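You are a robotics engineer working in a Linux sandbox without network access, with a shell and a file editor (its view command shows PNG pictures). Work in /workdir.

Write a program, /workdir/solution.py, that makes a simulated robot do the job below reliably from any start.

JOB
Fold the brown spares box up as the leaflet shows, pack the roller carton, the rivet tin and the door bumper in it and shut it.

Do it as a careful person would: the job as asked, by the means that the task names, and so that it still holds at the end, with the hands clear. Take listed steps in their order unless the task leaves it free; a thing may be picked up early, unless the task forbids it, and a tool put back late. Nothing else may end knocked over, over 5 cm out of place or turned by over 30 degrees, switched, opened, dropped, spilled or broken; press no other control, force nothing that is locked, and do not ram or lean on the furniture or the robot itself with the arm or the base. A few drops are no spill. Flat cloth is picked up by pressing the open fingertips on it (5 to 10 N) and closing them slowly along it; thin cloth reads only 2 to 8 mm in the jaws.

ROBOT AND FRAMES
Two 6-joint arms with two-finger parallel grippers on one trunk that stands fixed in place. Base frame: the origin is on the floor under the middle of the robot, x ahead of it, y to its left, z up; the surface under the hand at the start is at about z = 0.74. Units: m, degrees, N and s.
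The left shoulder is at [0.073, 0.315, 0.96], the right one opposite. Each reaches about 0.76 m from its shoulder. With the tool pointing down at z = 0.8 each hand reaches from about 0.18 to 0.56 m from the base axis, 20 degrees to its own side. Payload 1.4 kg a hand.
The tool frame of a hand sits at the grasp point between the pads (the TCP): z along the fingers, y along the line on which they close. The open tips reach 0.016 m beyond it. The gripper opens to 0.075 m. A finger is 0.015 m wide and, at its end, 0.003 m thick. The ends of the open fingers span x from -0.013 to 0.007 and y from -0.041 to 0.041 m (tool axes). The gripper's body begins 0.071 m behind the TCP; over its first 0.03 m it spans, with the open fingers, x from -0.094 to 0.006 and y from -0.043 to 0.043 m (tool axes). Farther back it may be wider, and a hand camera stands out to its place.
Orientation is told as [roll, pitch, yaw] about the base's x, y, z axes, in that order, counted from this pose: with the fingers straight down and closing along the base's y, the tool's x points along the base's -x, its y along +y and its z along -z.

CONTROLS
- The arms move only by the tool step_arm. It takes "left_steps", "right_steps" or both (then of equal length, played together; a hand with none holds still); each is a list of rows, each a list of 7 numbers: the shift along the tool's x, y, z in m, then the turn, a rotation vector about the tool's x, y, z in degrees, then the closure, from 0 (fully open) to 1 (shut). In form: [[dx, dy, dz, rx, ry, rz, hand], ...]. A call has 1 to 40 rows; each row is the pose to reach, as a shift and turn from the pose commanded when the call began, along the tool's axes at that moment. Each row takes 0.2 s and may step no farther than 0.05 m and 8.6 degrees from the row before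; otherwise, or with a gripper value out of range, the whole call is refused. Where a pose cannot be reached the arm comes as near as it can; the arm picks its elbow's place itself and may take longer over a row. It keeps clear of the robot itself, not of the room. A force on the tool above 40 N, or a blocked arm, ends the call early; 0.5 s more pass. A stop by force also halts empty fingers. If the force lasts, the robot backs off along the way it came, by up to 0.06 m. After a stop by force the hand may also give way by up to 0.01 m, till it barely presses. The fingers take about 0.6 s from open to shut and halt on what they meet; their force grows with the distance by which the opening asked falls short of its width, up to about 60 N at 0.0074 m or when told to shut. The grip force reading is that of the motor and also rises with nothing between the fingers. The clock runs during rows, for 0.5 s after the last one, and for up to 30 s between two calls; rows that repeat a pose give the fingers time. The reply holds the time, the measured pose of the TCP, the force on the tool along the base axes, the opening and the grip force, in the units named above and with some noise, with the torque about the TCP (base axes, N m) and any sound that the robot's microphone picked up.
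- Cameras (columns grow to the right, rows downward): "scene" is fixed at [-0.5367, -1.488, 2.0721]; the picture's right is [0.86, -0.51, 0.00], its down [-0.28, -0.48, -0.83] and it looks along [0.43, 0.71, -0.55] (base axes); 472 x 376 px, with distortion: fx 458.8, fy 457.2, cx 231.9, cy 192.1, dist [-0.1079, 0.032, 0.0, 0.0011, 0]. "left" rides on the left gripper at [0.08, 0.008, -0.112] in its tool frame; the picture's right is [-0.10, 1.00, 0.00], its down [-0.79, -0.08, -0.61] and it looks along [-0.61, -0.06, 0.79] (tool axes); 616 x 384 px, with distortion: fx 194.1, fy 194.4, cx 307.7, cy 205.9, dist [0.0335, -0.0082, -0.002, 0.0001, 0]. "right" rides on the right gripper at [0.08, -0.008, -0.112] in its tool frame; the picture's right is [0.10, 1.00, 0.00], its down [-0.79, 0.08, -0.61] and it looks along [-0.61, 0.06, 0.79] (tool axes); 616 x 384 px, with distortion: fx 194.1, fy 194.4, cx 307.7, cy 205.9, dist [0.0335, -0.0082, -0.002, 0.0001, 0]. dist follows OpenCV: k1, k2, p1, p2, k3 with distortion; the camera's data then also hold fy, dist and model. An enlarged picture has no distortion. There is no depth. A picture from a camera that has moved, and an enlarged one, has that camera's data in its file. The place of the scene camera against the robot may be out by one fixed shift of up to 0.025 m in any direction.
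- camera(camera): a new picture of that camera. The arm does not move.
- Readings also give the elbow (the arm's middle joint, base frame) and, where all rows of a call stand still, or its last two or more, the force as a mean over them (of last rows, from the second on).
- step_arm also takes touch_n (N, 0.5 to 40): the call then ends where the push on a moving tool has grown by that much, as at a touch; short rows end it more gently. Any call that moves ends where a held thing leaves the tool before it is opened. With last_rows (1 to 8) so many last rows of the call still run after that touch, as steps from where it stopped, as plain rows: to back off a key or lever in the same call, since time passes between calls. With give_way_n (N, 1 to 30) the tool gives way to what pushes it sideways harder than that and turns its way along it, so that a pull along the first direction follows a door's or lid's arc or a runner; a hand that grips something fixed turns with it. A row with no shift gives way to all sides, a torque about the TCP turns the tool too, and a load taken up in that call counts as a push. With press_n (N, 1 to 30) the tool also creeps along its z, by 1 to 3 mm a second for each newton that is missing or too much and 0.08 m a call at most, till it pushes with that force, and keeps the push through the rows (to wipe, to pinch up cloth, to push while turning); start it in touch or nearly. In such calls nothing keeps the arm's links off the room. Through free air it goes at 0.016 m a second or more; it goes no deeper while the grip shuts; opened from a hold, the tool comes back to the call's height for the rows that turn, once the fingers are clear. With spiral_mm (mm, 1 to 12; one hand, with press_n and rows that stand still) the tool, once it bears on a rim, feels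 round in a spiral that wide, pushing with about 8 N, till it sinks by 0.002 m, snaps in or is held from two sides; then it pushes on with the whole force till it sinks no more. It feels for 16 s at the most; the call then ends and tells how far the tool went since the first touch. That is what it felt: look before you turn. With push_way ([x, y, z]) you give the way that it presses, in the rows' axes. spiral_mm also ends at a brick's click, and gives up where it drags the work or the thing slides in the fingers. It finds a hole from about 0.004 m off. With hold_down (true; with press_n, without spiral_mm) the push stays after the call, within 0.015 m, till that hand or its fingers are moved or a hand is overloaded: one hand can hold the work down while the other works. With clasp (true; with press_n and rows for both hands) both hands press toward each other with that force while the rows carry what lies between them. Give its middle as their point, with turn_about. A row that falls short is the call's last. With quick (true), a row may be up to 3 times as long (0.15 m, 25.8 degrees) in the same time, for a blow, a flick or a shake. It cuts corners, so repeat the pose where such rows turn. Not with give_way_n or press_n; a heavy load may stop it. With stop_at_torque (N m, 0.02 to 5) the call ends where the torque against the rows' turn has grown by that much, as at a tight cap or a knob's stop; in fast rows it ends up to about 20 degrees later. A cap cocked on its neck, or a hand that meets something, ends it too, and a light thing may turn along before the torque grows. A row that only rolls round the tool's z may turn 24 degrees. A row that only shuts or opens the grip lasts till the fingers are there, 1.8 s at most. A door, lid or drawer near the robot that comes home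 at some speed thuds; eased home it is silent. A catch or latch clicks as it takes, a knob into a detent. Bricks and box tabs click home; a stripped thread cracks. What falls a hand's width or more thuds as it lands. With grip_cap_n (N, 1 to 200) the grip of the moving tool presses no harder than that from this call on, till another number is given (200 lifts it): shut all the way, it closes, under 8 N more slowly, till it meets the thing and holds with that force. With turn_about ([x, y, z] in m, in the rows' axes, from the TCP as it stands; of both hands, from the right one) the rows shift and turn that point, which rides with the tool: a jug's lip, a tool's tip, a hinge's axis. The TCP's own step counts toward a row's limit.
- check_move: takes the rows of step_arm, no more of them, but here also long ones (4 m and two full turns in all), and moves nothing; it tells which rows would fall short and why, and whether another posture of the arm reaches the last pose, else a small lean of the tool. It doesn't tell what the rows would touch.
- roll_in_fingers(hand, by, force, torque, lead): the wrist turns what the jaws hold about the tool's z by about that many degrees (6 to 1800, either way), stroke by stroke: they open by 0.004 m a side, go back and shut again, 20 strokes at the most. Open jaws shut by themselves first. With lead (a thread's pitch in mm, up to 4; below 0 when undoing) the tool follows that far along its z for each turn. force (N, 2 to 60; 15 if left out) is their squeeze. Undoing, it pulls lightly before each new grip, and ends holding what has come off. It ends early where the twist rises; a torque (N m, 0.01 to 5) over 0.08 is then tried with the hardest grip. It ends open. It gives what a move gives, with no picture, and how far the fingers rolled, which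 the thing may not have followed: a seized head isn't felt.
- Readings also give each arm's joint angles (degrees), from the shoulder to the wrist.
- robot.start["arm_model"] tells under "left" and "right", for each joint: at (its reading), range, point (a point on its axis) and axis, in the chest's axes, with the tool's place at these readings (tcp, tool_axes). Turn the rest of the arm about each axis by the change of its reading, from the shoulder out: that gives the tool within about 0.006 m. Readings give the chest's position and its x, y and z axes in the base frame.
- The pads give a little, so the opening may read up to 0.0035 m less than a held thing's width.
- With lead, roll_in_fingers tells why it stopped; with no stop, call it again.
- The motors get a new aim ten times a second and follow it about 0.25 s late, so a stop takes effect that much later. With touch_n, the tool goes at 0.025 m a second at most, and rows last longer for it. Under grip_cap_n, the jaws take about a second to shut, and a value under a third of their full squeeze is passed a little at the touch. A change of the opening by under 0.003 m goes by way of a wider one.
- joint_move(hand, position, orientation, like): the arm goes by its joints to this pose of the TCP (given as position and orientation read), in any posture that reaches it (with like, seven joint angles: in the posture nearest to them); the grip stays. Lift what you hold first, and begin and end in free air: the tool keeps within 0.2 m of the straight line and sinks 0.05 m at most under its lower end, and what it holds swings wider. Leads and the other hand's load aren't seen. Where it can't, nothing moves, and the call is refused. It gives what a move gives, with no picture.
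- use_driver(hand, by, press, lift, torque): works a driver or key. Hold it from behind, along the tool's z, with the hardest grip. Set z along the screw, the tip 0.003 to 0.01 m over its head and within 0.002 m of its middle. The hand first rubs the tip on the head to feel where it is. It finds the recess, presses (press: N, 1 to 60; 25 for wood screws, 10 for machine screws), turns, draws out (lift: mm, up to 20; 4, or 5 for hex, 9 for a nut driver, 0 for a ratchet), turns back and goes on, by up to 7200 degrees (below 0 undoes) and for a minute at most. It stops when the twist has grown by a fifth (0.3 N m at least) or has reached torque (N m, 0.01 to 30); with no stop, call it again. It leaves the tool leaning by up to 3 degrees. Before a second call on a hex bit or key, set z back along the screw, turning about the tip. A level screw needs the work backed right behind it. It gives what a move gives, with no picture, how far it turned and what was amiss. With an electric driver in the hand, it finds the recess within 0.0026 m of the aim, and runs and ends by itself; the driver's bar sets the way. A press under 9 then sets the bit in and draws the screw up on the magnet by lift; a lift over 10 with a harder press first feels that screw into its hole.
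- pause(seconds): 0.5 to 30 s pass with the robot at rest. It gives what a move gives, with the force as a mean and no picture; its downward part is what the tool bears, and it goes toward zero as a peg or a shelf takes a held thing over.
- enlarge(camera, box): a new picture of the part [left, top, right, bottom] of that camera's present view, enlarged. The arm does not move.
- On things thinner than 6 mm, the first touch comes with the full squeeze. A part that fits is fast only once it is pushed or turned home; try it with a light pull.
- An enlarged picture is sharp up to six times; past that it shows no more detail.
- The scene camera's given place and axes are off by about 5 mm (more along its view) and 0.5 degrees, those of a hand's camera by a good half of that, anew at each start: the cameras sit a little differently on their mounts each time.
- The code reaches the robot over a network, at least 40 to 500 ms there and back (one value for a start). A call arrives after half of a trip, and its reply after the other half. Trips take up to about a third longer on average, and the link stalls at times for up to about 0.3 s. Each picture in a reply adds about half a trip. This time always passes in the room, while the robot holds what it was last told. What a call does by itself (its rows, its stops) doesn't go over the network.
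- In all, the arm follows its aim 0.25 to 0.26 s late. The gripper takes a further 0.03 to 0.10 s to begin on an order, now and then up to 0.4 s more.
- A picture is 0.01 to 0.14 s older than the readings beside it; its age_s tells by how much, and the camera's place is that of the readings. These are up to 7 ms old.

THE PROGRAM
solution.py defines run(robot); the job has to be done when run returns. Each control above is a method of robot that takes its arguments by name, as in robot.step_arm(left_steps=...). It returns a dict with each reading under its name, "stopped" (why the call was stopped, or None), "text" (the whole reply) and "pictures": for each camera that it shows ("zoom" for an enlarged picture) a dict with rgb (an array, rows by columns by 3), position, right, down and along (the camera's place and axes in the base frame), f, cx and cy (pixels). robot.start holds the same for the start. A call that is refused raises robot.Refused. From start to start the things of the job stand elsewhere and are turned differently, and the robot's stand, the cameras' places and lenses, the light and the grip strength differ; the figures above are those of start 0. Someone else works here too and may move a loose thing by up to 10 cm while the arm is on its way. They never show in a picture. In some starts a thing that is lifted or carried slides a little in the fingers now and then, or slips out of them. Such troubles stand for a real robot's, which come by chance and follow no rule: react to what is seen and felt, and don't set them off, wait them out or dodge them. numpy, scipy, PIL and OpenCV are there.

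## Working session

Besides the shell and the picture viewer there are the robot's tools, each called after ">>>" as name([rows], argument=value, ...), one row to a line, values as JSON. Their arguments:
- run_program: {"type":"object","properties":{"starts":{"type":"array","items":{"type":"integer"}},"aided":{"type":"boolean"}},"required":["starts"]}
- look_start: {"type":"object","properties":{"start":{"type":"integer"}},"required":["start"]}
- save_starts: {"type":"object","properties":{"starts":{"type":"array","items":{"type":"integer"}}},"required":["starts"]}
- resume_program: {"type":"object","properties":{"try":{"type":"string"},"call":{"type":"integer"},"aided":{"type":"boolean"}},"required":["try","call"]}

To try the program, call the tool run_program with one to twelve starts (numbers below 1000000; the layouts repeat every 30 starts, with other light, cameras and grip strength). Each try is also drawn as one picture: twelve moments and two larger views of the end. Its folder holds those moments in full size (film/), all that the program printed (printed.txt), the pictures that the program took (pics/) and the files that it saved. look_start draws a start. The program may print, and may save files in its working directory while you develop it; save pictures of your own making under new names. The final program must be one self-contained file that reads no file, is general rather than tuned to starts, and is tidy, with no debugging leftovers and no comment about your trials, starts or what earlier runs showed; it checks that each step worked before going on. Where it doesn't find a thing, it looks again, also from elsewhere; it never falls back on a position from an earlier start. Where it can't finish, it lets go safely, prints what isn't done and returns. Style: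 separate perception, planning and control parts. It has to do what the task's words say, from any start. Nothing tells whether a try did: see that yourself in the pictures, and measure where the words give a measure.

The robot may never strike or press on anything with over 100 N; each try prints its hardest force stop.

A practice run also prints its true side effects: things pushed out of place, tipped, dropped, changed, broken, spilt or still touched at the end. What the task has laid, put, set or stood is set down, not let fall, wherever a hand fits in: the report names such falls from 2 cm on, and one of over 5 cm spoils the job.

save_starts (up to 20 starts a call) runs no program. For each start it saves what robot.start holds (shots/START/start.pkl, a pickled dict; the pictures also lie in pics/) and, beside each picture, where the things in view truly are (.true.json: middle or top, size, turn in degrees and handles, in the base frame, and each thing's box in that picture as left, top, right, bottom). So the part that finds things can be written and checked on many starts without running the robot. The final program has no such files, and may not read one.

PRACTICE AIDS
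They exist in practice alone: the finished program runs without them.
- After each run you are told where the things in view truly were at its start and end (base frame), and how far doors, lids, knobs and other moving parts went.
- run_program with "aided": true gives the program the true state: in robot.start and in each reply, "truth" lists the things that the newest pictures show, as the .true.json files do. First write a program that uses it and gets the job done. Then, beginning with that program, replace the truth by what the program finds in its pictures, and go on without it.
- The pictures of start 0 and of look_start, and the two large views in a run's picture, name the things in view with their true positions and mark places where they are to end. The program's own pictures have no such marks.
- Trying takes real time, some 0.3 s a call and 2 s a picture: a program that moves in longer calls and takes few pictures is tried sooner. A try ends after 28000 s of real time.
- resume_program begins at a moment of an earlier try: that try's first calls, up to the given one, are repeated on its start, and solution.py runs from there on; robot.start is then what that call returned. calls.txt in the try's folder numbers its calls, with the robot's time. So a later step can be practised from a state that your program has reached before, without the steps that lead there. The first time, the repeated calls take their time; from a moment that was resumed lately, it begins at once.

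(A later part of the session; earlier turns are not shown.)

>>> resume_program(try="025_start24", call=6, aided=true)

```text
start 24: the program ran to its end; ended at 296 s after 91 calls; force stops 0; side effects: wp box inner is still touched; picture: runs/036_start24/film.png
truly, at the start (base frame, m): brown spares box middle [0.443, 0.001, 0.741], turned -176.0 degrees; roller carton middle [0.434, 0.289, 0.751], turned -118.0 degrees; brown spares box inside top [0.443, 0.0, 0.743], turned -176.0 degrees; rivet tin middle [0.554, 0.323, 0.75], turned -109.0 degrees; door bumper middle [0.408, -0.417, 0.75], turned 85.0 degrees; brown spares box right front ear middle [0.319, 0.096, 0.741], turned to -0.0 degrees (shut 90.0, open 0.0); brown spares box wall top middle [0.435, 0.134, 0.741], turned to -0.0 degrees (shut 90.0, open 0.0); brown spares box inner wall middle [0.433, 0.164, 0.741], turned to -0.0 degrees (shut 90.0, open 0.0); brown spares box front wall middle [0.437, 0.104, 0.741], turned to -0.0 degrees (shut 90.0, open 0.0); brown spares box right side middle [0.325, -0.006, 0.741], turned to 0.0 degrees (shut 90.0, open 0.0); brown spares box right back ear middle [0.332, -0.109, 0.741], turned to 0.0 degrees (shut 90.0, open 0.0); brown spares box right lid wing middle [0.35, -0.21, 0.741], turned to 0.0 degrees (shut 90.0, open 0.0); brown spares box back wall middle [0.45, -0.102, 0.741], turned to -0.0 degrees (shut 90.0, open 0.0); brown spares box left front ear middle [0.554, 0.111, 0.741], turned to -0.0 degrees (shut 90.0, open 0.0); brown spares box lid middle [0.457, -0.2, 0.741], turned to 0.0 degrees (shut 90.0, open 0.0); brown spares box left side middle [0.561, 0.009, 0.741], turned to 0.0 degrees (shut 90.0, open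 0.0)
truly, at the end (base frame, m): brown spares box middle [0.374, -0.051, 0.741], turned 179.0 degrees; roller carton middle [0.434, 0.289, 0.751], turned -118.0 degrees; brown spares box inside top [0.374, -0.053, 0.743], turned 179.0 degrees; rivet tin middle [0.554, 0.323, 0.75], turned -109.0 degrees; door bumper middle [0.408, -0.417, 0.75], turned 85.0 degrees; brown spares box inner wall middle [0.376, 0.046, 0.819], turned to 36.7 degrees (shut 90.0, open 0.0); brown spares box wall top middle [0.376, 0.052, 0.791], turned to 9.6 degrees (shut 90.0, open 0.0); brown spares box front wall middle [0.376, 0.038, 0.765], turned to 60.9 degrees (shut 90.0, open 0.0); brown spares box right back ear middle [0.301, -0.129, 0.774], turned to 77.3 degrees (shut 90.0, open 0.0); brown spares box right front ear middle [0.305, 0.029, 0.775], turned to 79.9 degrees (shut 90.0, open 0.0); brown spares box left front ear middle [0.446, 0.025, 0.774], turned to 80.1 degrees (shut 90.0, open 0.0); brown spares box back wall middle [0.371, -0.154, 0.742], turned to 0.1 degrees (shut 90.0, open 0.0); brown spares box left back ear middle [0.442, -0.132, 0.774], turned to 77.4 degrees (shut 90.0, open 0.0); brown spares box right side middle [0.276, -0.049, 0.767], turned to 75.2 degrees (shut 90.0, open 0.0); brown spares box left side middle [0.472, -0.054, 0.767], turned to 75.6 degrees (shut 90.0, open 0.0); brown spares box lid middle [0.369, -0.252, 0.742], turned to -0.2 degrees (shut 90.0, open 0.0)
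truly, parts that move: brown spares box right front ear turns from 90 (shut) to 0 (open) degrees: -0 at the start, -0.4 to 134.6 on the way, 79.9 at the end; brown spares box wall top turns from 90 (shut) to 0 (open) degrees: -0 at the start, -1.2 to 30.4 on the way, 9.6 at the end; brown spares box inner wall turns from 90 (shut) to 0 (open) degrees: -0 at the start, -0 to 68.9 on the way, 36.7 at the end; brown spares box front wall turns from 90 (shut) to 0 (open) degrees: -0 at the start, -0.2 to 93.4 on the way, 60.9 at the end; brown spares box right side turns from 90 (shut) to 0 (open) degrees: 0 at the start, 0 to 134.6 on the way, 75.2 at the end; brown spares box right back ear turns from 90 (shut) to 0 (open) degrees: 0 at the start, -0.6 to 133.6 on the way, 77.3 at the end; brown spares box right lid wing turns from 90 (shut) to 0 (open) degrees: 0 at the start, 0 to 0.3 on the way, 0.3 at the end; brown spares box back wall turns from 90 (shut) to 0 (open) degrees: -0 at the start, -0.4 to 0.4 on the way, 0.1 at the end
0.] 0
rel tip [110.2 -31.6  54.1] f [-0. -0.  1.] op 75 [9.8] box [ 2. -0.] 0
  look r 0.83 173 [-4.5  0.2  0.1]
pinch tip [  -1.5 -283.8   15.4] f [  0.   0. -20.] op 55 [33.9] box [ 0. -4.] 0
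rel tip [  -1.  -288.3   54.5] f [-0.  0.  1.] op 68 [13.3] box [ 0. -4.] 0
saved edges at call 28
rest tip [122.7  -6.5  82.8] f [-0. -1.  1.] op 0 [79.8] box [-6. -3.] -3
rest tip [-118.5   16.8   85. ] f [0. 0. 1.] op 0 [79.1] box [0. 0.] 0
saved sides at call 48
rest tip [ 65.6 -83.2  81. ] f [-0. -0.  1.] op 30 [77.5, 79.8] box [0. 0.] 0
rest tip [-67.8 -83.3  85.1] f [-0.  0. -0.] op 30 [77.5, 78.6] box [-0. -0.] 0
rest tip [65.4 83.6 80.7] f [ 0. -0.  1.] op 30 [78.1, 80.3] box [-0.  0.] 0
rest tip [-67.1  84.2  82.4] f [0. 0. 1.] op 30 [78.1, 79.2] box [-1.  1.] 0
saved ears at call 76
up tip [-1.5 87.3 94.6] f [-0. -1.  1.] op 36 [82.5, 10.8, 18.5, 87.5, 87.4, 76.7, 76.0] box [ 0. -0.] 0
saved up at call 81
[42. 90. 22. 36.] tip [-1.  40.9 88.5] f [-0. -1. -3.] op 36 [93.2, 18.9, 27.2, 103.5, 102.8, 76.6, 76.0] box [ 0. -0.] 0
[37. 78. 15. 36.] tip [-0.8 33.4 78.5] f [ 0.  0. -3.] op 36 [93.3, 30.4, 30.0, 103.8, 103.1, 76.6, 76.0] box [ 0. -0.] 0
[33. 68.  5. 36.] tip [-0.8 30.1 71.1] f [ 0. -0. -7.] op 36 [93.4, 28.1, 43.7, 104.1, 104.2, 76.8, 76.8] box [ 0. -0.] 0
[30. 54. -3. 36.] tip [-1.4 29.6 63.8] f [  1.  -2. -21.] op 35 [92.9, 15.5, 68.9, 102.1, 102.1, 77.3, 77.3] box [ 0. -0.] 0
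[30. 54. -3. 36.] tip [-1.  28.7 59.9] f [  0.  -2. -20.] op 36 [92.6, 25.0, 64.6, 103.9, 104.0, 79.5, 79.5] box [ 0. -0.] 0
[31. 52. -8. 50.] tip [-1.2 33.  56.1] f [ 0. -1. -6.] op 50 [78.3, 18.8, 47.2, 86.8, 86.8, 79.7, 79.6] box [-0. -0.] 0
[32. 48. 21. 51.] tip [-2.3 49.3 37.8] f [-0. -3. -3.] op 51 [59.4, 12.9, 36.6, 80.7, 80.6, 77.6, 77.4] box [-0. -0.] 0
[38. 31. 12. 41.] tip [-5.5 41.7 23.6] f [ 0. -5. -2.] op 42 [80.1, 12.4, 36.2, 86.6, 86.6, 75.9, 75.6] box [-0. -0.] 0
[51. 20.  2. 27.] tip [-4.9 51.7 17.3] f [ 0. -8. -3.] op 35 [85.1, -0.9, 52.3, 88.2, 88.1, 75.9, 75.5] box [ 0. -0.] 0
[61. 17. -1. 17.] tip [-4.7 56.2 17. ] f [ 0. -7. -4.] op 35 [86.4, -1.0, 52.1, 88.5, 88.5, 75.9, 75.5] box [ 0. -0.] 0
[68. 16.  0. 10.] tip [-4.  59.5 17.8] f [ 0. -6. -6.] op 35 [85.5, -1.2, 52.0, 88.3, 88.2, 75.9, 75.5] box [ 0. -0.] 0
[69 14  0  7] tip [-4.2 61.  17.4] f [ 0. -6. -9.] op 35 [85.3, -1.2, 51.9, 88.2, 88.2, 75.9, 75.5] box [ 0. -0.] 0
rel tip [-2.7 75.1 80.7] f [ 0. -0.  1.] op 40 [65.6, 9.6, 36.6, 81.9, 81.7, 75.6, 75.2] box [-0. -1.] 0
saved inner at call 97
```

```bash
cd /workdir && ls && wc -l src/*.py *.py
```

```text
__pycache__
calib0.py
calib1.py
dev.py
dry.py
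exp1.py
exp_front.py
lib0.py
mont.py
pics
prim.py
runs
shots
solution.py
src
stages.py
start0
survey.py
t1.py
t_start.py
  159 src/a_geometry.py
  135 src/b_arm.py
   98 src/c_vision.py
  248 src/c_world.py
  164 src/d_plan.py
  174 src/e_control.py
   52 calib0.py
   34 calib1.py
  107 dev.py
   37 dry.py
   24 exp1.py
   21 exp_front.py
   56 lib0.py
   14 mont.py
  117 prim.py
    6 solution.py
   49 stages.py
   13 survey.py
    8 t1.py
   14 t_start.py
 1530 total
```

```bash
cd /workdir && cat src/a_geometry.py src/b_arm.py
```

```text
import cv2
import numpy as np
from scipy.spatial.transform import Rotation

# ======================================================================================
# Geometry: poses are 4 x 4 matrices, lengths in m, angles in degrees
# ======================================================================================

MM = 0.001
X, Y, Z = np.eye(3)
DOWN = np.diag([-1.0, 1.0, -1.0])
HANDS = ("left", "right")
TABLE_Z = 0.74


def unit(v):
    v = np.asarray(v, float)
    return v / np.maximum(np.linalg.norm(v, axis=-1, keepdims=True), 1e-12)


def mm(*values):
    return np.array(values, float) * MM


def sin(degrees):
    return np.sin(np.radians(degrees))


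def cos(degrees):
    return np.cos(np.radians(degrees))


def wrap(degrees, period=360.0):
    return (degrees + period / 2) % period - period / 2


def rot(vector):
    """Rotation matrix of a rotation vector in degrees."""
    return cv2.Rodrigues(np.radians(np.asarray(vector, float)))[0]


def rotvec(matrix):
    return Rotation.from_matrix(matrix[:3, :3]).as_rotvec(degrees=True)


def pose(position=(0, 0, 0), rotation=np.eye(3)):
    out = np.eye(4)
    out[:3, :3], out[:3, 3] = rotation, position
    return out


def inverse(frame):
    return pose(-frame[:3, :3].T @ frame[:3, 3], frame[:3, :3].T)


def apply(frame, points):
    return np.asarray(points) @ frame[:3, :3].T + frame[:3, 3]


def about(point, vector):
    """The motion that turns by a rotation vector about a point."""
    turn = rot(vector)
    return pose(point - turn @ point, turn)


def blend(a, b, share):
    turn = rot(rotvec(inverse(a) @ b) * share)
    return pose(a[:3, 3] + (b[:3, 3] - a[:3, 3]) * share, a[:3, :3] @ turn)


def heading(vector):
    return np.degrees(np.arctan2(vector[1], vector[0]))


# ======================================================================================
# Model of the box. Its frame lies on the table under the middle of the floor panel,
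# y towards the front wall, z up. Outlines are those of the flat blank, in mm.
# ======================================================================================

BOARD = 2.8 * MM


class Panel:
    """A rigid piece of the blank that hangs on its parent by a crease."""

    def __init__(self, parent, pivot, outward, outline):
        self.parent = parent
        self.pivot = np.append(mm(*pivot), BOARD / 2)
        self.outward = np.asarray(outward, float)
        self.axis = np.cross(self.outward, Z)
        self.outline = np.array(outline, float) * MM
        if cv2.contourArea(self.outline.astype(np.float32), oriented=True) < 0:
            self.outline = self.outline[::-1]


def _blank():
    def both(half):
        return half + [(-x, y) for x, y in reversed(half)]

    def mirrored(points, sx, sy=1):
        return [(sx * x, sy * y) for x, y in points]

    side = [(91.5, -73), (144, -73), (144, 73), (91.5, 73)]
    ear = [(94.6, 73), (142.4, 73), (142.4, 113.5), (132.5, 133), (94.6, 133)]
    wing = [(87, 136), (95, 137.5), (106, 144), (116, 157), (124, 170), (132, 186),
            (132, 249.5), (87, 267.5)]
    inner = [(88.3, 136.3), (85.5, 186), (68, 186), (67, 189), (35, 189), (34, 186)]
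    panels = {
        "floor": Panel(None, (0, 0), Y, both([(91.5, -76.5), (91.5, 76.5)])),
        "front": Panel("floor", (0, 76.5), Y, both([(91, 76.5), (93, 84), (93, 129)])),
        "top": Panel("front", (0, 129), Y, both([(88.5, 129), (88.3, 136.3)])),
        "inner": Panel("top", (0, 136.3), Y, both(inner)),
        "back": Panel("floor", (0, -76.5), -Y, both([(91.5, -76.5), (91.5, -130)])),
        "lid": Panel("back", (0, -130), -Y, both([(87, -130), (87, -273)])),
        "flap": Panel("lid", (0, -273), -Y, both([(83, -273), (71, -318)])),
    }
    for tag, s in (("+", 1), ("-", -1)):
        panels["side" + tag] = Panel("floor", (s * 91.5, 0), s * X, mirrored(side, s))
        panels["front ear" + tag] = Panel("side" + tag, (s * 118.5, 73), Y, mirrored(ear, s))
        panels["back ear" + tag] = Panel("side" + tag, (s * 118.5, -73), -Y, mirrored(ear, s, -1))
        panels["wing" + tag] = Panel("lid", (s * 87, -201.5), s * X, mirrored(wing, s, -1))
    return panels


PANELS = _blank()
CREASES = [name for name, panel in PANELS.items() if panel.parent]


def fold(angles):
    """For each panel, the motion that takes it from the flat blank to these crease angles."""
    frames = {"floor": np.eye(4)}
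    for name in CREASES:
        panel = PANELS[name]
        frames[name] = frames[panel.parent] @ about(panel.pivot, panel.axis * angles.get(name, 0.0))
    return frames


def inside_outline(outline, points):
    x, y = points[:, :1], points[:, 1:2]
    (x0, y0), (x1, y1) = outline.T, np.roll(outline, -1, 0).T
    crossing = x0 + (y - y0) * (x1 - x0) / np.where(y1 == y0, 1.0, y1 - y0)
    return (((y0 > y) != (y1 > y)) & (x < crossing)).sum(1) % 2 == 1


def first_hit(frames, eye, targets):
    """Where the rays from the eye first meet the board: 1 is at the target, inf is nowhere."""
    nearest = np.full(len(targets), np.inf)
    for name, panel in PANELS.items():
        back = inverse(frames[name])
        start = apply(back, eye)
        ways = apply(back, targets) - start
        share = (BOARD / 2 - start[2]) / np.where(ways[:, 2] == 0, 1e-12, ways[:, 2])
        hit = (share > 0) & inside_outline(panel.outline, start + ways * share[:, None])
        nearest = np.where(hit, np.minimum(nearest, share), nearest)
    return nearest


PANEL_BLOCKS = np.array([[[*panel.outline.min(0), 0], [*panel.outline.max(0), BOARD]]
                         for panel in PANELS.values()])
from a_geometry import *  # build: drop
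from scipy.spatial.distance import cdist

# ======================================================================================
# Model of the arms
# ======================================================================================

JOINT_LIMITS = np.array([[-148, 148], [-88, 118], [2, 175], [-88, 88], [-88, 88], [-118, 118.0]])
JOINT_FRICTION = np.array([0.22, 0.8, 0.4, 0.35, 0.45, 0.35])  # how far a joint trails its aim
JOINT_STIFFNESS = np.radians([80, 80, 80, 10, 10, 10])  # N m a degree
GEAR_GIVE = 0.08  # of a joint's strain; the readings do not show it
JOINT_AXES = (Z, Y, Y, Y, Z, X)
LINKS = mm((0, 0, 0), (20, 0, 0), (0, 0, 264), (245, 0, 60), (74, 0, 0), (0, 0, 0))
FLANGE = pose(mm(166.3, 0, -44), rot(Y * 90))
ARM_BASE = {"left": mm(60, 300, 960), "right": mm(60, -300, 960)}
FULL_OPENING = 75 * MM
TIP = mm(0, 0, 16)


def link_frames(hand, joints):
    frame, frames = pose(ARM_BASE[hand]), []
    for link, axis, angle in zip(LINKS, JOINT_AXES, joints - [0, 0, 90, 0, 0, 0]):
        frame = frame @ pose(link, rot(axis * angle))
        frames.append(frame)
    return frames


def forward(hand, joints):
    return link_frames(hand, joints)[-1] @ FLANGE


def backward(hand, tool):
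    """Joint angles for a tool pose. Beyond the arm's reach the elbow leaves its limits."""
    wrist = tool @ inverse(FLANGE)
    x, y, z = wrist[:3, 3] - ARM_BASE[hand]
    swing = np.degrees(np.arctan2(y, x))
    rest = rot(-Z * swing) @ wrist[:3, :3]
    yaw = np.degrees(np.arcsin(np.clip(rest[1, 0], -1, 1)))
    pitch = wrap(np.degrees(np.arctan2(-rest[2, 0], rest[0, 0])) - 90) + 90
    rest = rot(-Z * yaw) @ rot(-Y * pitch) @ rest
    roll = np.degrees(np.arctan2(rest[2, 1], rest[1, 1]))
    out = np.hypot(x, y) - LINKS[1, 0] - LINKS[4, 0] * cos(pitch)
    up = z + LINKS[4, 0] * sin(pitch)
    upper, fore = LINKS[2, 2], np.linalg.norm(LINKS[3])
    stretch = (out ** 2 + up ** 2 - upper ** 2 - fore ** 2) / (2 * upper * fore)
    bend = np.degrees(np.arccos(np.clip(stretch, -1, 1))) - 500 * max(stretch - 0.97, 0)
    lift = np.degrees(np.arctan2(out, up) - np.arctan2(fore * sin(bend), upper + fore * cos(bend)))
    elbow = bend + np.degrees(np.arctan2(LINKS[3, 2], LINKS[3, 0]))
    return np.array([swing, lift, elbow, pitch - lift - elbow + 90, yaw, roll])


def joint_margin(joints):
    return min((joints - JOINT_LIMITS[:, 0]).min(), (JOINT_LIMITS[:, 1] - joints).min())


def spare_travel(joints):
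    """Roughly how far the hand is from the end of a joint's range or of the arm's reach."""
    bend = joints[2] - np.degrees(np.arctan2(LINKS[3, 2], LINKS[3, 0]))
    stretch = np.sign(bend) * 0.516 * (1 - cos(bend / 2))
    return min(joint_margin(joints) * 2.5 * MM, stretch - 5 * MM)


def tip_jacobian(hand, joints):
    """Shift of the fingertips (rows: per joint, m a radian)."""
    frames = link_frames(hand, joints)
    tip = apply(frames[-1] @ FLANGE, TIP)
    axes = [frame[:3, :3] @ axis for frame, axis in zip(frames, JOINT_AXES)]
    return np.cross(axes, [tip - frame[:3, 3] for frame in frames])


def gravity_torque(hand, joints):
    frames = link_frames(hand, joints)
    places = np.array([frame[:3, 3] for frame in frames])
    axes = np.array([frame[:3, :3] @ axis for frame, axis in zip(frames, JOINT_AXES)])
    masses = np.array([0, 1.47, 0.98, 0.47, 0.4, 0.7])
    centres = np.array([places[0], places[1:3].mean(0), places[2:4].mean(0), places[4], places[4],
                        apply(frames[5], mm(76, 0, 0))])
    levers = np.array([masses[j:] @ (centres[j:] - places[j]) for j in range(6)])
    return 9.81 * (levers[:, 0] * axes[:, 1] - levers[:, 1] * axes[:, 0])


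# What an arm's readings leave out: joint zeros, sag (degrees per N m), the place (mm) and
# lean of its base, and the place of the fingertips (mm). Likely values and their spreads.
ERROR_MEAN = np.r_[np.zeros(6), 0.03, 0.11, 0.37, 0, 0, 0, 0, -0.8, -1, 0, -0.5]
ERROR_SPREAD = np.r_[1.2, 1.2, 1.5, 2.5, 2.5, 3.0, 0.03, 0.06, 0.12, 5, 5, 3, 0.3, 0.3, 1, 1, 1]


def true_pose(hand, joints, errors):
    bent = joints + errors[:6]
    bent[1:] += errors[[6, 7, 8, 8, 8]] * gravity_torque(hand, joints)[1:]
    base = pose(errors[9:12] * MM) @ about(ARM_BASE[hand], np.append(errors[12:14], 0))
    return base @ forward(hand, bent) @ pose(errors[14:17] * MM)


# The shape of an arm, as balls (x, y, z, radius)

def _finger_balls():
    """One finger: its pad lies in the plane y = 0 and it thickens towards +y."""
    levels = [(14, -5, 3), (10, -9, 4), (5, -14, 4.5), (0, -19, 5), (-6, -24, 6.5), (-13, -30, 8.5),
              (-21, -37, 12), (-30, -46, 15), (-41, -60, 20), (-57, -92, 27)]
    return np.array([mm(x, thick / 2, z, thick / 2) for z, end, thick in levels
                     for x in np.linspace(6.5 - thick / 2, end + thick / 2, 3 if z > 7 else 5)])


def _body_balls():
    rails = [(x, y, -78, 12) for x in np.linspace(-4, -84, 5) for y in np.linspace(-35, 35, 5)]
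    rails += [(-88, -46, -72, 12)]
    motor = [(-44, 0, z, 31) for z in range(-105, -190, -20)] + [(-78, 0, -95, 16)]
    camera = [(x, 0, -124, 10) for x in range(0, 80, 15)] + [(88, 0, -122, 24)]
    return np.array(rails + motor + camera) * MM


FINGER_BALLS, BODY_BALLS = _finger_balls(), _body_balls()
PLATFORM = mm((-300, -440, 820), (160, 440, 860))


def hand_balls(tool, opening):
    finger = FINGER_BALLS + [0, opening / 2, 0, 0]
    balls = np.vstack([finger, finger * [1, -1, 1, 1], BODY_BALLS])
    return np.column_stack([apply(tool, balls[:, :3]), balls[:, 3]])


def arm_balls(hand, joints):
    places = [frame[:3, 3] for frame in link_frames(hand, joints)]
    return np.array([[*point, 40 * MM] for a, b, count in ((1, 2, 8), (2, 3, 9), (3, 4, 3))
                     for point in np.linspace(places[a], places[b], count, endpoint=False)])


def gap_between(a, b):
    return (cdist(a[:, :3], b[:, :3]) - a[:, 3:] - b[:, 3]).min()


def gaps_to_block(balls, block):
    beyond = np.maximum(block[0] - balls[:, :3], balls[:, :3] - block[1])
    return np.linalg.norm(np.maximum(beyond, 0), axis=1) + np.minimum(beyond.max(1), 0) - balls[:, 3]
```

```bash
cd /workdir && cat src/c_vision.py src/c_world.py
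```

```text
from b_arm import *  # build: drop
from scipy.optimize import least_squares

# ======================================================================================
# Perception
# ======================================================================================


class View:
    """A hand camera's picture with its lens, and each arm's joint angles and opening."""

    def __init__(self, picture, hand, arms):
        self.hand, self.arms, self.joints = hand, arms, arms[hand][0]
        self.rgb = cv2.GaussianBlur(np.asarray(picture["rgb"], np.float32), (0, 0), 0.7)
        self.size = np.array(self.rgb.shape[1::-1])
        self.focal = np.array([picture["f"], picture.get("fy", picture["f"])], float)
        self.centre = np.array([picture["cx"], picture["cy"]], float)
        self.dist = np.asarray(picture.get("dist", np.zeros(5)), float)
        u, _, v = np.linalg.svd(np.array([picture["right"], picture["down"], picture["along"]]).T)
        self.told = pose(picture["position"], u @ v)

    def project(self, local):
        """Pixels of points that are given in the camera's frame."""
        depth = np.maximum(local[..., 2], 1e-4)
        x, y = local[..., 0] / depth, local[..., 1] / depth
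        k1, k2, p1, p2, k3 = self.dist
        r2 = np.minimum(x * x + y * y, 4.0)
        gain = 1 + r2 * (k1 + r2 * (k2 + r2 * k3))
        bent = np.stack([x * gain + 2 * p1 * x * y + p2 * (r2 + 2 * x * x),
                         y * gain + 2 * p2 * x * y + p1 * (r2 + 2 * y * y)], -1)
        return bent * self.focal + self.centre

    def rays(self, pixels):
        """Directions in the camera's frame, of depth 1."""
        rays = np.concatenate([(pixels - self.centre) / self.focal, pixels[..., :1] * 0 + 1], -1)
        for _ in range(5):
            rays[..., :2] += (pixels - self.project(rays)) / self.focal
        return rays

    def shows(self, local, border=3):
        pixels = self.project(local)
        ahead = np.hypot(local[..., 0], local[..., 1]) < 2 * local[..., 2]
        return ahead & (pixels > border).all(-1) & (pixels < self.size - 1 - border).all(-1)

    def colours(self, pixels):
        pixels = np.clip(pixels, -10, 5000).astype(np.float32)
        return cv2.remap(self.rgb, pixels[..., 0], pixels[..., 1], cv2.INTER_LINEAR,
                         borderMode=cv2.BORDER_REPLICATE)

    def across(self, local, along, outward):
        """Pixels of edge points and the edges' outward normals in the picture."""
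        pixels = self.project(local)
        normal = unit(self.project(local + along * MM) - pixels)[:, ::-1] * [1, -1]
        side = ((self.project(local + outward * MM) - pixels) * normal).sum(1, keepdims=True)
        return pixels, np.where(side < 0, -normal, normal)


def brownness(colours):
    """1 for the board's colour, 0 for grey, white and blue."""
    warmth = (colours[..., 0] - colours[..., 2]) / (colours.sum(-1) + 30)
    return np.clip((warmth - 0.04) / 0.08, 0, 1)


def _finger_outline():
    edges = [((6, 41.3, 12), (6, 45.0, -9), Y), ((6, 48.7, -19), (6, 62.3, -52), Y),
             ((-12, 37.9, 9), (-40, 39.5, -22), -Y), ((6, 38.5, 15.55), (6, 38.9, 15.55), Z)]
    rows = [np.array([mm(*a) + (mm(*b) - mm(*a)) * share, unit(mm(*b) - mm(*a)), out]) * [1, s, 1]
            for s in (1, -1) for a, b, out in edges
            for share in np.linspace(0, 1, 4 if out is Z else 10)]
    return np.transpose(rows, (1, 0, 2))


def find_mount(view, told):
    """The camera's true frame on the hand, from the outline of the open fingers."""
    points, along, outward = _finger_outline()

    def mount(x):
        return pose(x[:3] * MM) @ told @ pose(rotation=rot(x[3:]))

    x = np.zeros(6)
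    for reach in (12, 6, 3, 3):
        back = inverse(mount(x))
        turn = back[:3, :3].T
        pixels, normal = view.across(apply(back, points), along @ turn, outward @ turn)
        steps = np.arange(-reach - 1, reach + 1.01, 0.25)
        light = view.colours(pixels[:, None] + normal[:, None] * steps[:, None]).mean(-1)
        rise = light[:, 8:] - light[:, :-8]
        found = pixels + normal * steps[rise.argmax(1) + 4, None]
        normal = normal * (rise.max(1) > 10)[:, None]

        def misfit(x):
            gaps = ((view.project(apply(inverse(mount(x)), points)) - found) * normal).sum(1)
            return np.r_[gaps / 0.4, x[:3] / 4, x[3:] / 0.25]

        result = least_squares(misfit, x, loss="soft_l1")
        x = result.x
    agreeing = (np.abs(result.fun[:len(points)]) < 1.5) & normal.any(1)
    return mount(x), agreeing.mean()
from c_vision import *  # build: drop


def _edge_samples():
    """Points along the cut edges of the flat blank: panel number, place, outward direction."""
    owners, places, outwards = [], [], []
    for number, panel in enumerate(PANELS.values()):
        for a, b in zip(panel.outline, np.roll(panel.outline, -1, 0)):
            count = int(np.linalg.norm(b - a) / (4 * MM))
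            outward = unit(b - a)[::-1] * [1, -1]
            for point in np.linspace(a, b, count + 1)[1:-1]:
                beyond = np.array([point + outward * 0.5 * MM])
                if not any(inside_outline(other.outline, beyond)[0] for other in PANELS.values()):
                    owners.append(number)
                    places.append([*point, BOARD / 2])
                    outwards.append([*outward, 0])
    return np.array(owners), np.array(places), np.array(outwards)


def _hangs_on(name, crease):
    return name is not None and (name == crease or _hangs_on(PANELS[name].parent, crease))


EDGE_OWNER, EDGE_PLACE, EDGE_OUTWARD = _edge_samples()
HANGS_ON = np.array([[_hangs_on(name, crease) for crease in CREASES] for name in PANELS])


def hidden_by(balls, eye, targets, margin):
    ways, offsets = targets - eye, balls[:, :3] - eye
    lengths = np.linalg.norm(ways, axis=1, keepdims=True)
    ahead = ways / lengths @ offsets.T
    aside = (offsets ** 2).sum(1) - ahead ** 2
    return ((aside < (balls[:, 3] + margin) ** 2) & (ahead > 0) & (ahead < lengths)).any(1)


class Edges:
    """The cut edges of the box that a picture should show, and where it does show them."""

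    def __init__(self, view, camera, box, angles, balls):
        frames = fold(angles)
        stack = np.array([box @ frames[name] for name in PANELS])[EDGE_OWNER]
        middle = np.einsum("nij,nj->ni", stack[:, :3, :3], EDGE_PLACE) + stack[:, :3, 3]
        outward = np.einsum("nij,nj->ni", stack[:, :3, :3], EDGE_OUTWARD)
        eye, back = camera[:3, 3], inverse(camera)
        face = stack[:, :3, 2] * np.sign(((eye - middle) * stack[:, :3, 2]).sum(1))[:, None]
        rim_shows = ((eye - middle) * outward).sum(1) > 0
        points = middle + face * BOARD * np.where(rim_shows, 0.2, 0.5)[:, None]
        pixels, normal = view.across(apply(back, points), np.cross(face, outward) @ camera[:3, :3],
                                     outward @ camera[:3, :3])

        def hit(offset):
            rays = apply(camera, view.rays(pixels + normal * offset) * apply(back, points)[:, 2:])
            return first_hit(frames, apply(inverse(box), eye), apply(inverse(box), rays))

        keep = view.shows(apply(back, points), 6) & ~hidden_by(balls, eye, points, 2 * MM)
        keep &= (np.abs(hit(-3) - 1) < 0.1) & np.isinf(hit(2.5)) & np.isinf(hit(5))
        self.owner, self.flat = EDGE_OWNER[keep], None
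        self.points, self.pixels, self.normal = points[keep], pixels[keep], normal[keep]
        self.view, self.back = view, back
        self.flat = np.einsum("nji,nj->ni", stack[keep, :3, :3], self.points - stack[keep, :3, 3])

    def search(self, reach):
        """How far outward each edge really is (px), or nan."""
        steps = np.arange(-reach - 3, reach + 3.01, 0.5)
        colours = self.view.colours(self.pixels[:, None] + self.normal[:, None] * steps[:, None])
        brown, warm = brownness(colours), colours[..., 0] - colours[..., 2]
        drop = (brown[:, :-12] - brown[:, 12:] > 0.5) * (warm[:, 4:-8] - warm[:, 8:-4])
        best = (drop * (1 - 0.4 * np.abs(steps[6:-6]) / reach)).argmax(1).clip(1, drop.shape[1] - 2)
        a, b, c = (drop[np.arange(len(best)), best + k] for k in (-1, 0, 1))
        offset = steps[best + 6] + np.clip(0.25 * (a - c) / np.minimum(a - 2 * b + c, -1e-3), -1, 1)
        return np.where((b > 8) & (a > 0) & (c > 0), offset, np.nan)

    def gradient(self):
        """Pixels outward for each metre that a point moves along the base's axes."""
        moved = self.view.project(apply(self.back, self.points[:, None] + np.eye(3) * 1e-4))
        return ((moved - self.pixels[:, None]) * self.normal[:, None]).sum(-1) / 1e-4


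class World:
    """What is known: the arms' errors, the box's pose and its creases, with their covariance."""

    ERRORS = {"left": slice(0, 17), "right": slice(23, 40)}
    SLACK = {"left": slice(17, 23), "right": slice(40, 46)}
    BOX, ANGLES = slice(46, 52), slice(52, 66)
    SLACK_SPREAD = np.array([0.1, 0.08, 0.1, 0.2, 0.2, 0.3])

    def __init__(self):
        self.state = np.zeros(66)
        spread = np.full(66, 0.3)
        for hand in HANDS:
            self.state[self.ERRORS[hand]] = ERROR_MEAN
            spread[self.ERRORS[hand]], spread[self.SLACK[hand]] = ERROR_SPREAD, self.SLACK_SPREAD
        spread[self.BOX] = 50, 50, 0.2, 0.1, 0.1, 10
        self.covariance = np.diag(spread ** 2)
        self.mount, self.seen_from = {}, {}

    # ---- reading the state

    @property
    def box(self):
        x, y, z, roll, pitch, yaw = self.state[self.BOX]
        return pose(mm(x, y, z) + Z * TABLE_Z, rot([roll, pitch, 0]) @ rot(Z * yaw))

    @property
    def angles(self):
        return dict(zip(CREASES, self.state[self.ANGLES]))

    def doubt(self, crease):
        return np.sqrt(np.diag(self.covariance)[self.ANGLES][CREASES.index(crease)])

    def tool(self, hand, joints):
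        return true_pose(hand, joints + self.state[self.SLACK[hand]], self.state[self.ERRORS[hand]])

    def camera(self, view):
        return self.tool(view.hand, view.joints) @ self.mount[view.hand]

    def joints_for(self, hand, tool):
        joints = backward(hand, tool)
        for _ in range(3):
            joints = backward(hand, tool @ inverse(self.tool(hand, joints)) @ forward(hand, joints))
        return joints

    def gap_to_things(self, b):
        return ((.635 - b[:, 0]) * cos(20) + (b[:, 2] - .74) * sin(20) - b[:, 3]).min()

    # ---- what the hands have done

    def place_box(self, frame):
        self.state[self.BOX] = *(frame[:2, 3] / MM), 0, 0, 0, heading(frame[:, 0])

    def loosen_box(self, shift, turn):
        self.covariance[self.BOX, self.BOX] += np.diag([shift / MM, shift / MM, 0, 0, 0, turn]) ** 2

    def expect(self, crease, angle, spread):
        index = self.ANGLES.start + CREASES.index(crease)
        self.covariance[index] = self.covariance[:, index] = 0
        self.state[index], self.covariance[index, index] = angle, spread ** 2

    def forget_slack(self, hand, joints):
        moved = np.abs(joints - self.seen_from.get(hand, joints)).max()
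        kept, part = 0.9 * np.exp(-moved / 15), self.SLACK[hand]
        self.state[part] *= kept
        self.covariance[part] *= kept
        self.covariance[:, part] *= kept
        self.covariance[part, part] += np.diag(self.SLACK_SPREAD ** 2) * (1 - kept ** 2)
        self.seen_from[hand] = joints

    # ---- what the cameras show

    def observe(self, view, guess=None):
        """Fit the state to a picture. Gives the share of the expected edges that it shows."""
        self.forget_slack(view.hand, view.joints)
        prior, firmness = self.state.copy(), np.linalg.inv(self.covariance)
        twists = self._camera_twists(view)
        reach, agreeing = None, 0.0
        for turn in range(8):
            camera = self.camera(view)
            edges = Edges(view, camera, self.box, self.angles, self._arms_in(view))
            if len(edges.points) < 15:
                break
            slopes = self._slopes(edges, camera, twists)
            if reach is None:
                reach = np.clip(3 * np.sqrt((slopes @ self.covariance * slopes).sum(1).max()), 6, 24)
            if guess is not None and turn < 2:
                moved = apply(guess @ inverse(self.box), edges.points)
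                offsets = ((view.project(moved) - edges.pixels) * edges.normal).sum(1)
                weights = np.full(len(offsets), 0.05)
            else:
                offsets = edges.search(reach)
                agreeing = (np.abs(offsets) < 1).mean()
                weights = np.nan_to_num(1 / (1 + (offsets / max(reach / 5, 0.6)) ** 2))
                reach = max(3, round(reach * 0.6))
            information = firmness + slopes.T * weights @ slopes
            pull = slopes.T @ np.nan_to_num(weights * offsets) + firmness @ (prior - self.state)
            self.state += np.linalg.solve(information, pull)
        self.last = edges, offsets  # build: drop
        if agreeing < 0.4:
            self.state = prior
        else:
            self.covariance = np.linalg.inv(information)
        return agreeing

    def _arms_in(self, view):
        """The parts of the arms that may hide something from this camera."""
        parts = []
        for hand, (joints, opening) in view.arms.items():
            balls = hand_balls(self.tool(hand, joints), opening)
            own = hand == view.hand
            parts += [balls[:-7] if own else np.vstack([balls, arm_balls(hand, joints)])]
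        return np.vstack(parts)

    def _camera_twists(self, view):
        """Shift and turn (radians) of the camera for each unit of the state."""
        twists, camera = np.zeros((len(self.state), 6)), self.camera(view)
        for index in range(self.ERRORS[view.hand].start, self.SLACK[view.hand].stop):
            self.state[index] += 0.01
            moved = self.camera(view)
            self.state[index] -= 0.01
            twists[index] = *(moved - camera)[:3, 3], *np.radians(rotvec(moved @ inverse(camera)))
        return twists / 0.01

    def _slopes(self, edges, camera, twists):
        """Pixels that each edge point moves outward for each unit of the state."""
        gradient, box = edges.gradient(), self.box

        def moments(point):
            return np.cross(edges.points - point, gradient)

        slopes = -np.hstack([gradient, moments(camera[:3, 3])]) @ twists.T
        slopes[:, self.BOX] = np.hstack([gradient * MM, np.radians(moments(box[:3, 3]))])
        frames = fold(self.angles)
        for k, crease in enumerate(CREASES):
            frame, panel = box @ frames[crease], PANELS[crease]
            turning = np.radians(moments(apply(frame, panel.pivot)) @ frame[:3, :3] @ panel.axis)
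            slopes[:, self.ANGLES.start + k] = turning * HANGS_ON[edges.owner, k]
        return slopes


class Chart:
    """A picture laid out on a level plane, as seen from above. Rows run along x, columns along y."""

    def __init__(self, view, camera, corner, size, cell, height=TABLE_Z):
        self.corner, self.cell = np.asarray(corner, float), cell
        cells = np.stack(np.indices(np.round(np.array(size) / cell).astype(int)), -1)
        self.places = np.dstack([self.corner + cells * cell, np.full(cells.shape[:2], height)])
        local = apply(inverse(camera), self.places)
        self.seen = view.shows(local)
        self.rgb = view.colours(view.project(local))


def find_blank(view, camera):
    """Where the flat blank lies if the camera is where it seems to be, and how well it fits."""
    chart = Chart(view, camera, (-0.25, -0.9), (1.3, 1.8), 5 * MM)
    light = chart.rgb.mean(-1)
    telling = chart.seen & (light > 0.55 * np.median(light[chart.seen]))
    evidence = ((2 * brownness(chart.rgb) - 1) * telling).astype(np.float32)
    half, best = 72, (0.0, None)
    for yaw in range(-180, 180, 4):
        shape = np.zeros((2 * half + 1,) * 2, np.float32)
        for panel in PANELS.values():
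            corners = panel.outline @ rot(Z * yaw)[:2, :2].T / chart.cell + half
            cv2.fillPoly(shape, [np.round(corners[:, ::-1]).astype(np.int32)], 1.0)
        template = 2 * shape - cv2.dilate(shape, np.ones((13, 13), np.uint8))
        fit = cv2.matchTemplate(evidence, template / np.abs(template).sum(), cv2.TM_CCORR)
        row, column = np.unravel_index(fit.argmax(), fit.shape)
        if fit.max() > best[0]:
            best = fit.max(), pose(chart.places[row + half, column + half], rot(Z * yaw))
    return best
```

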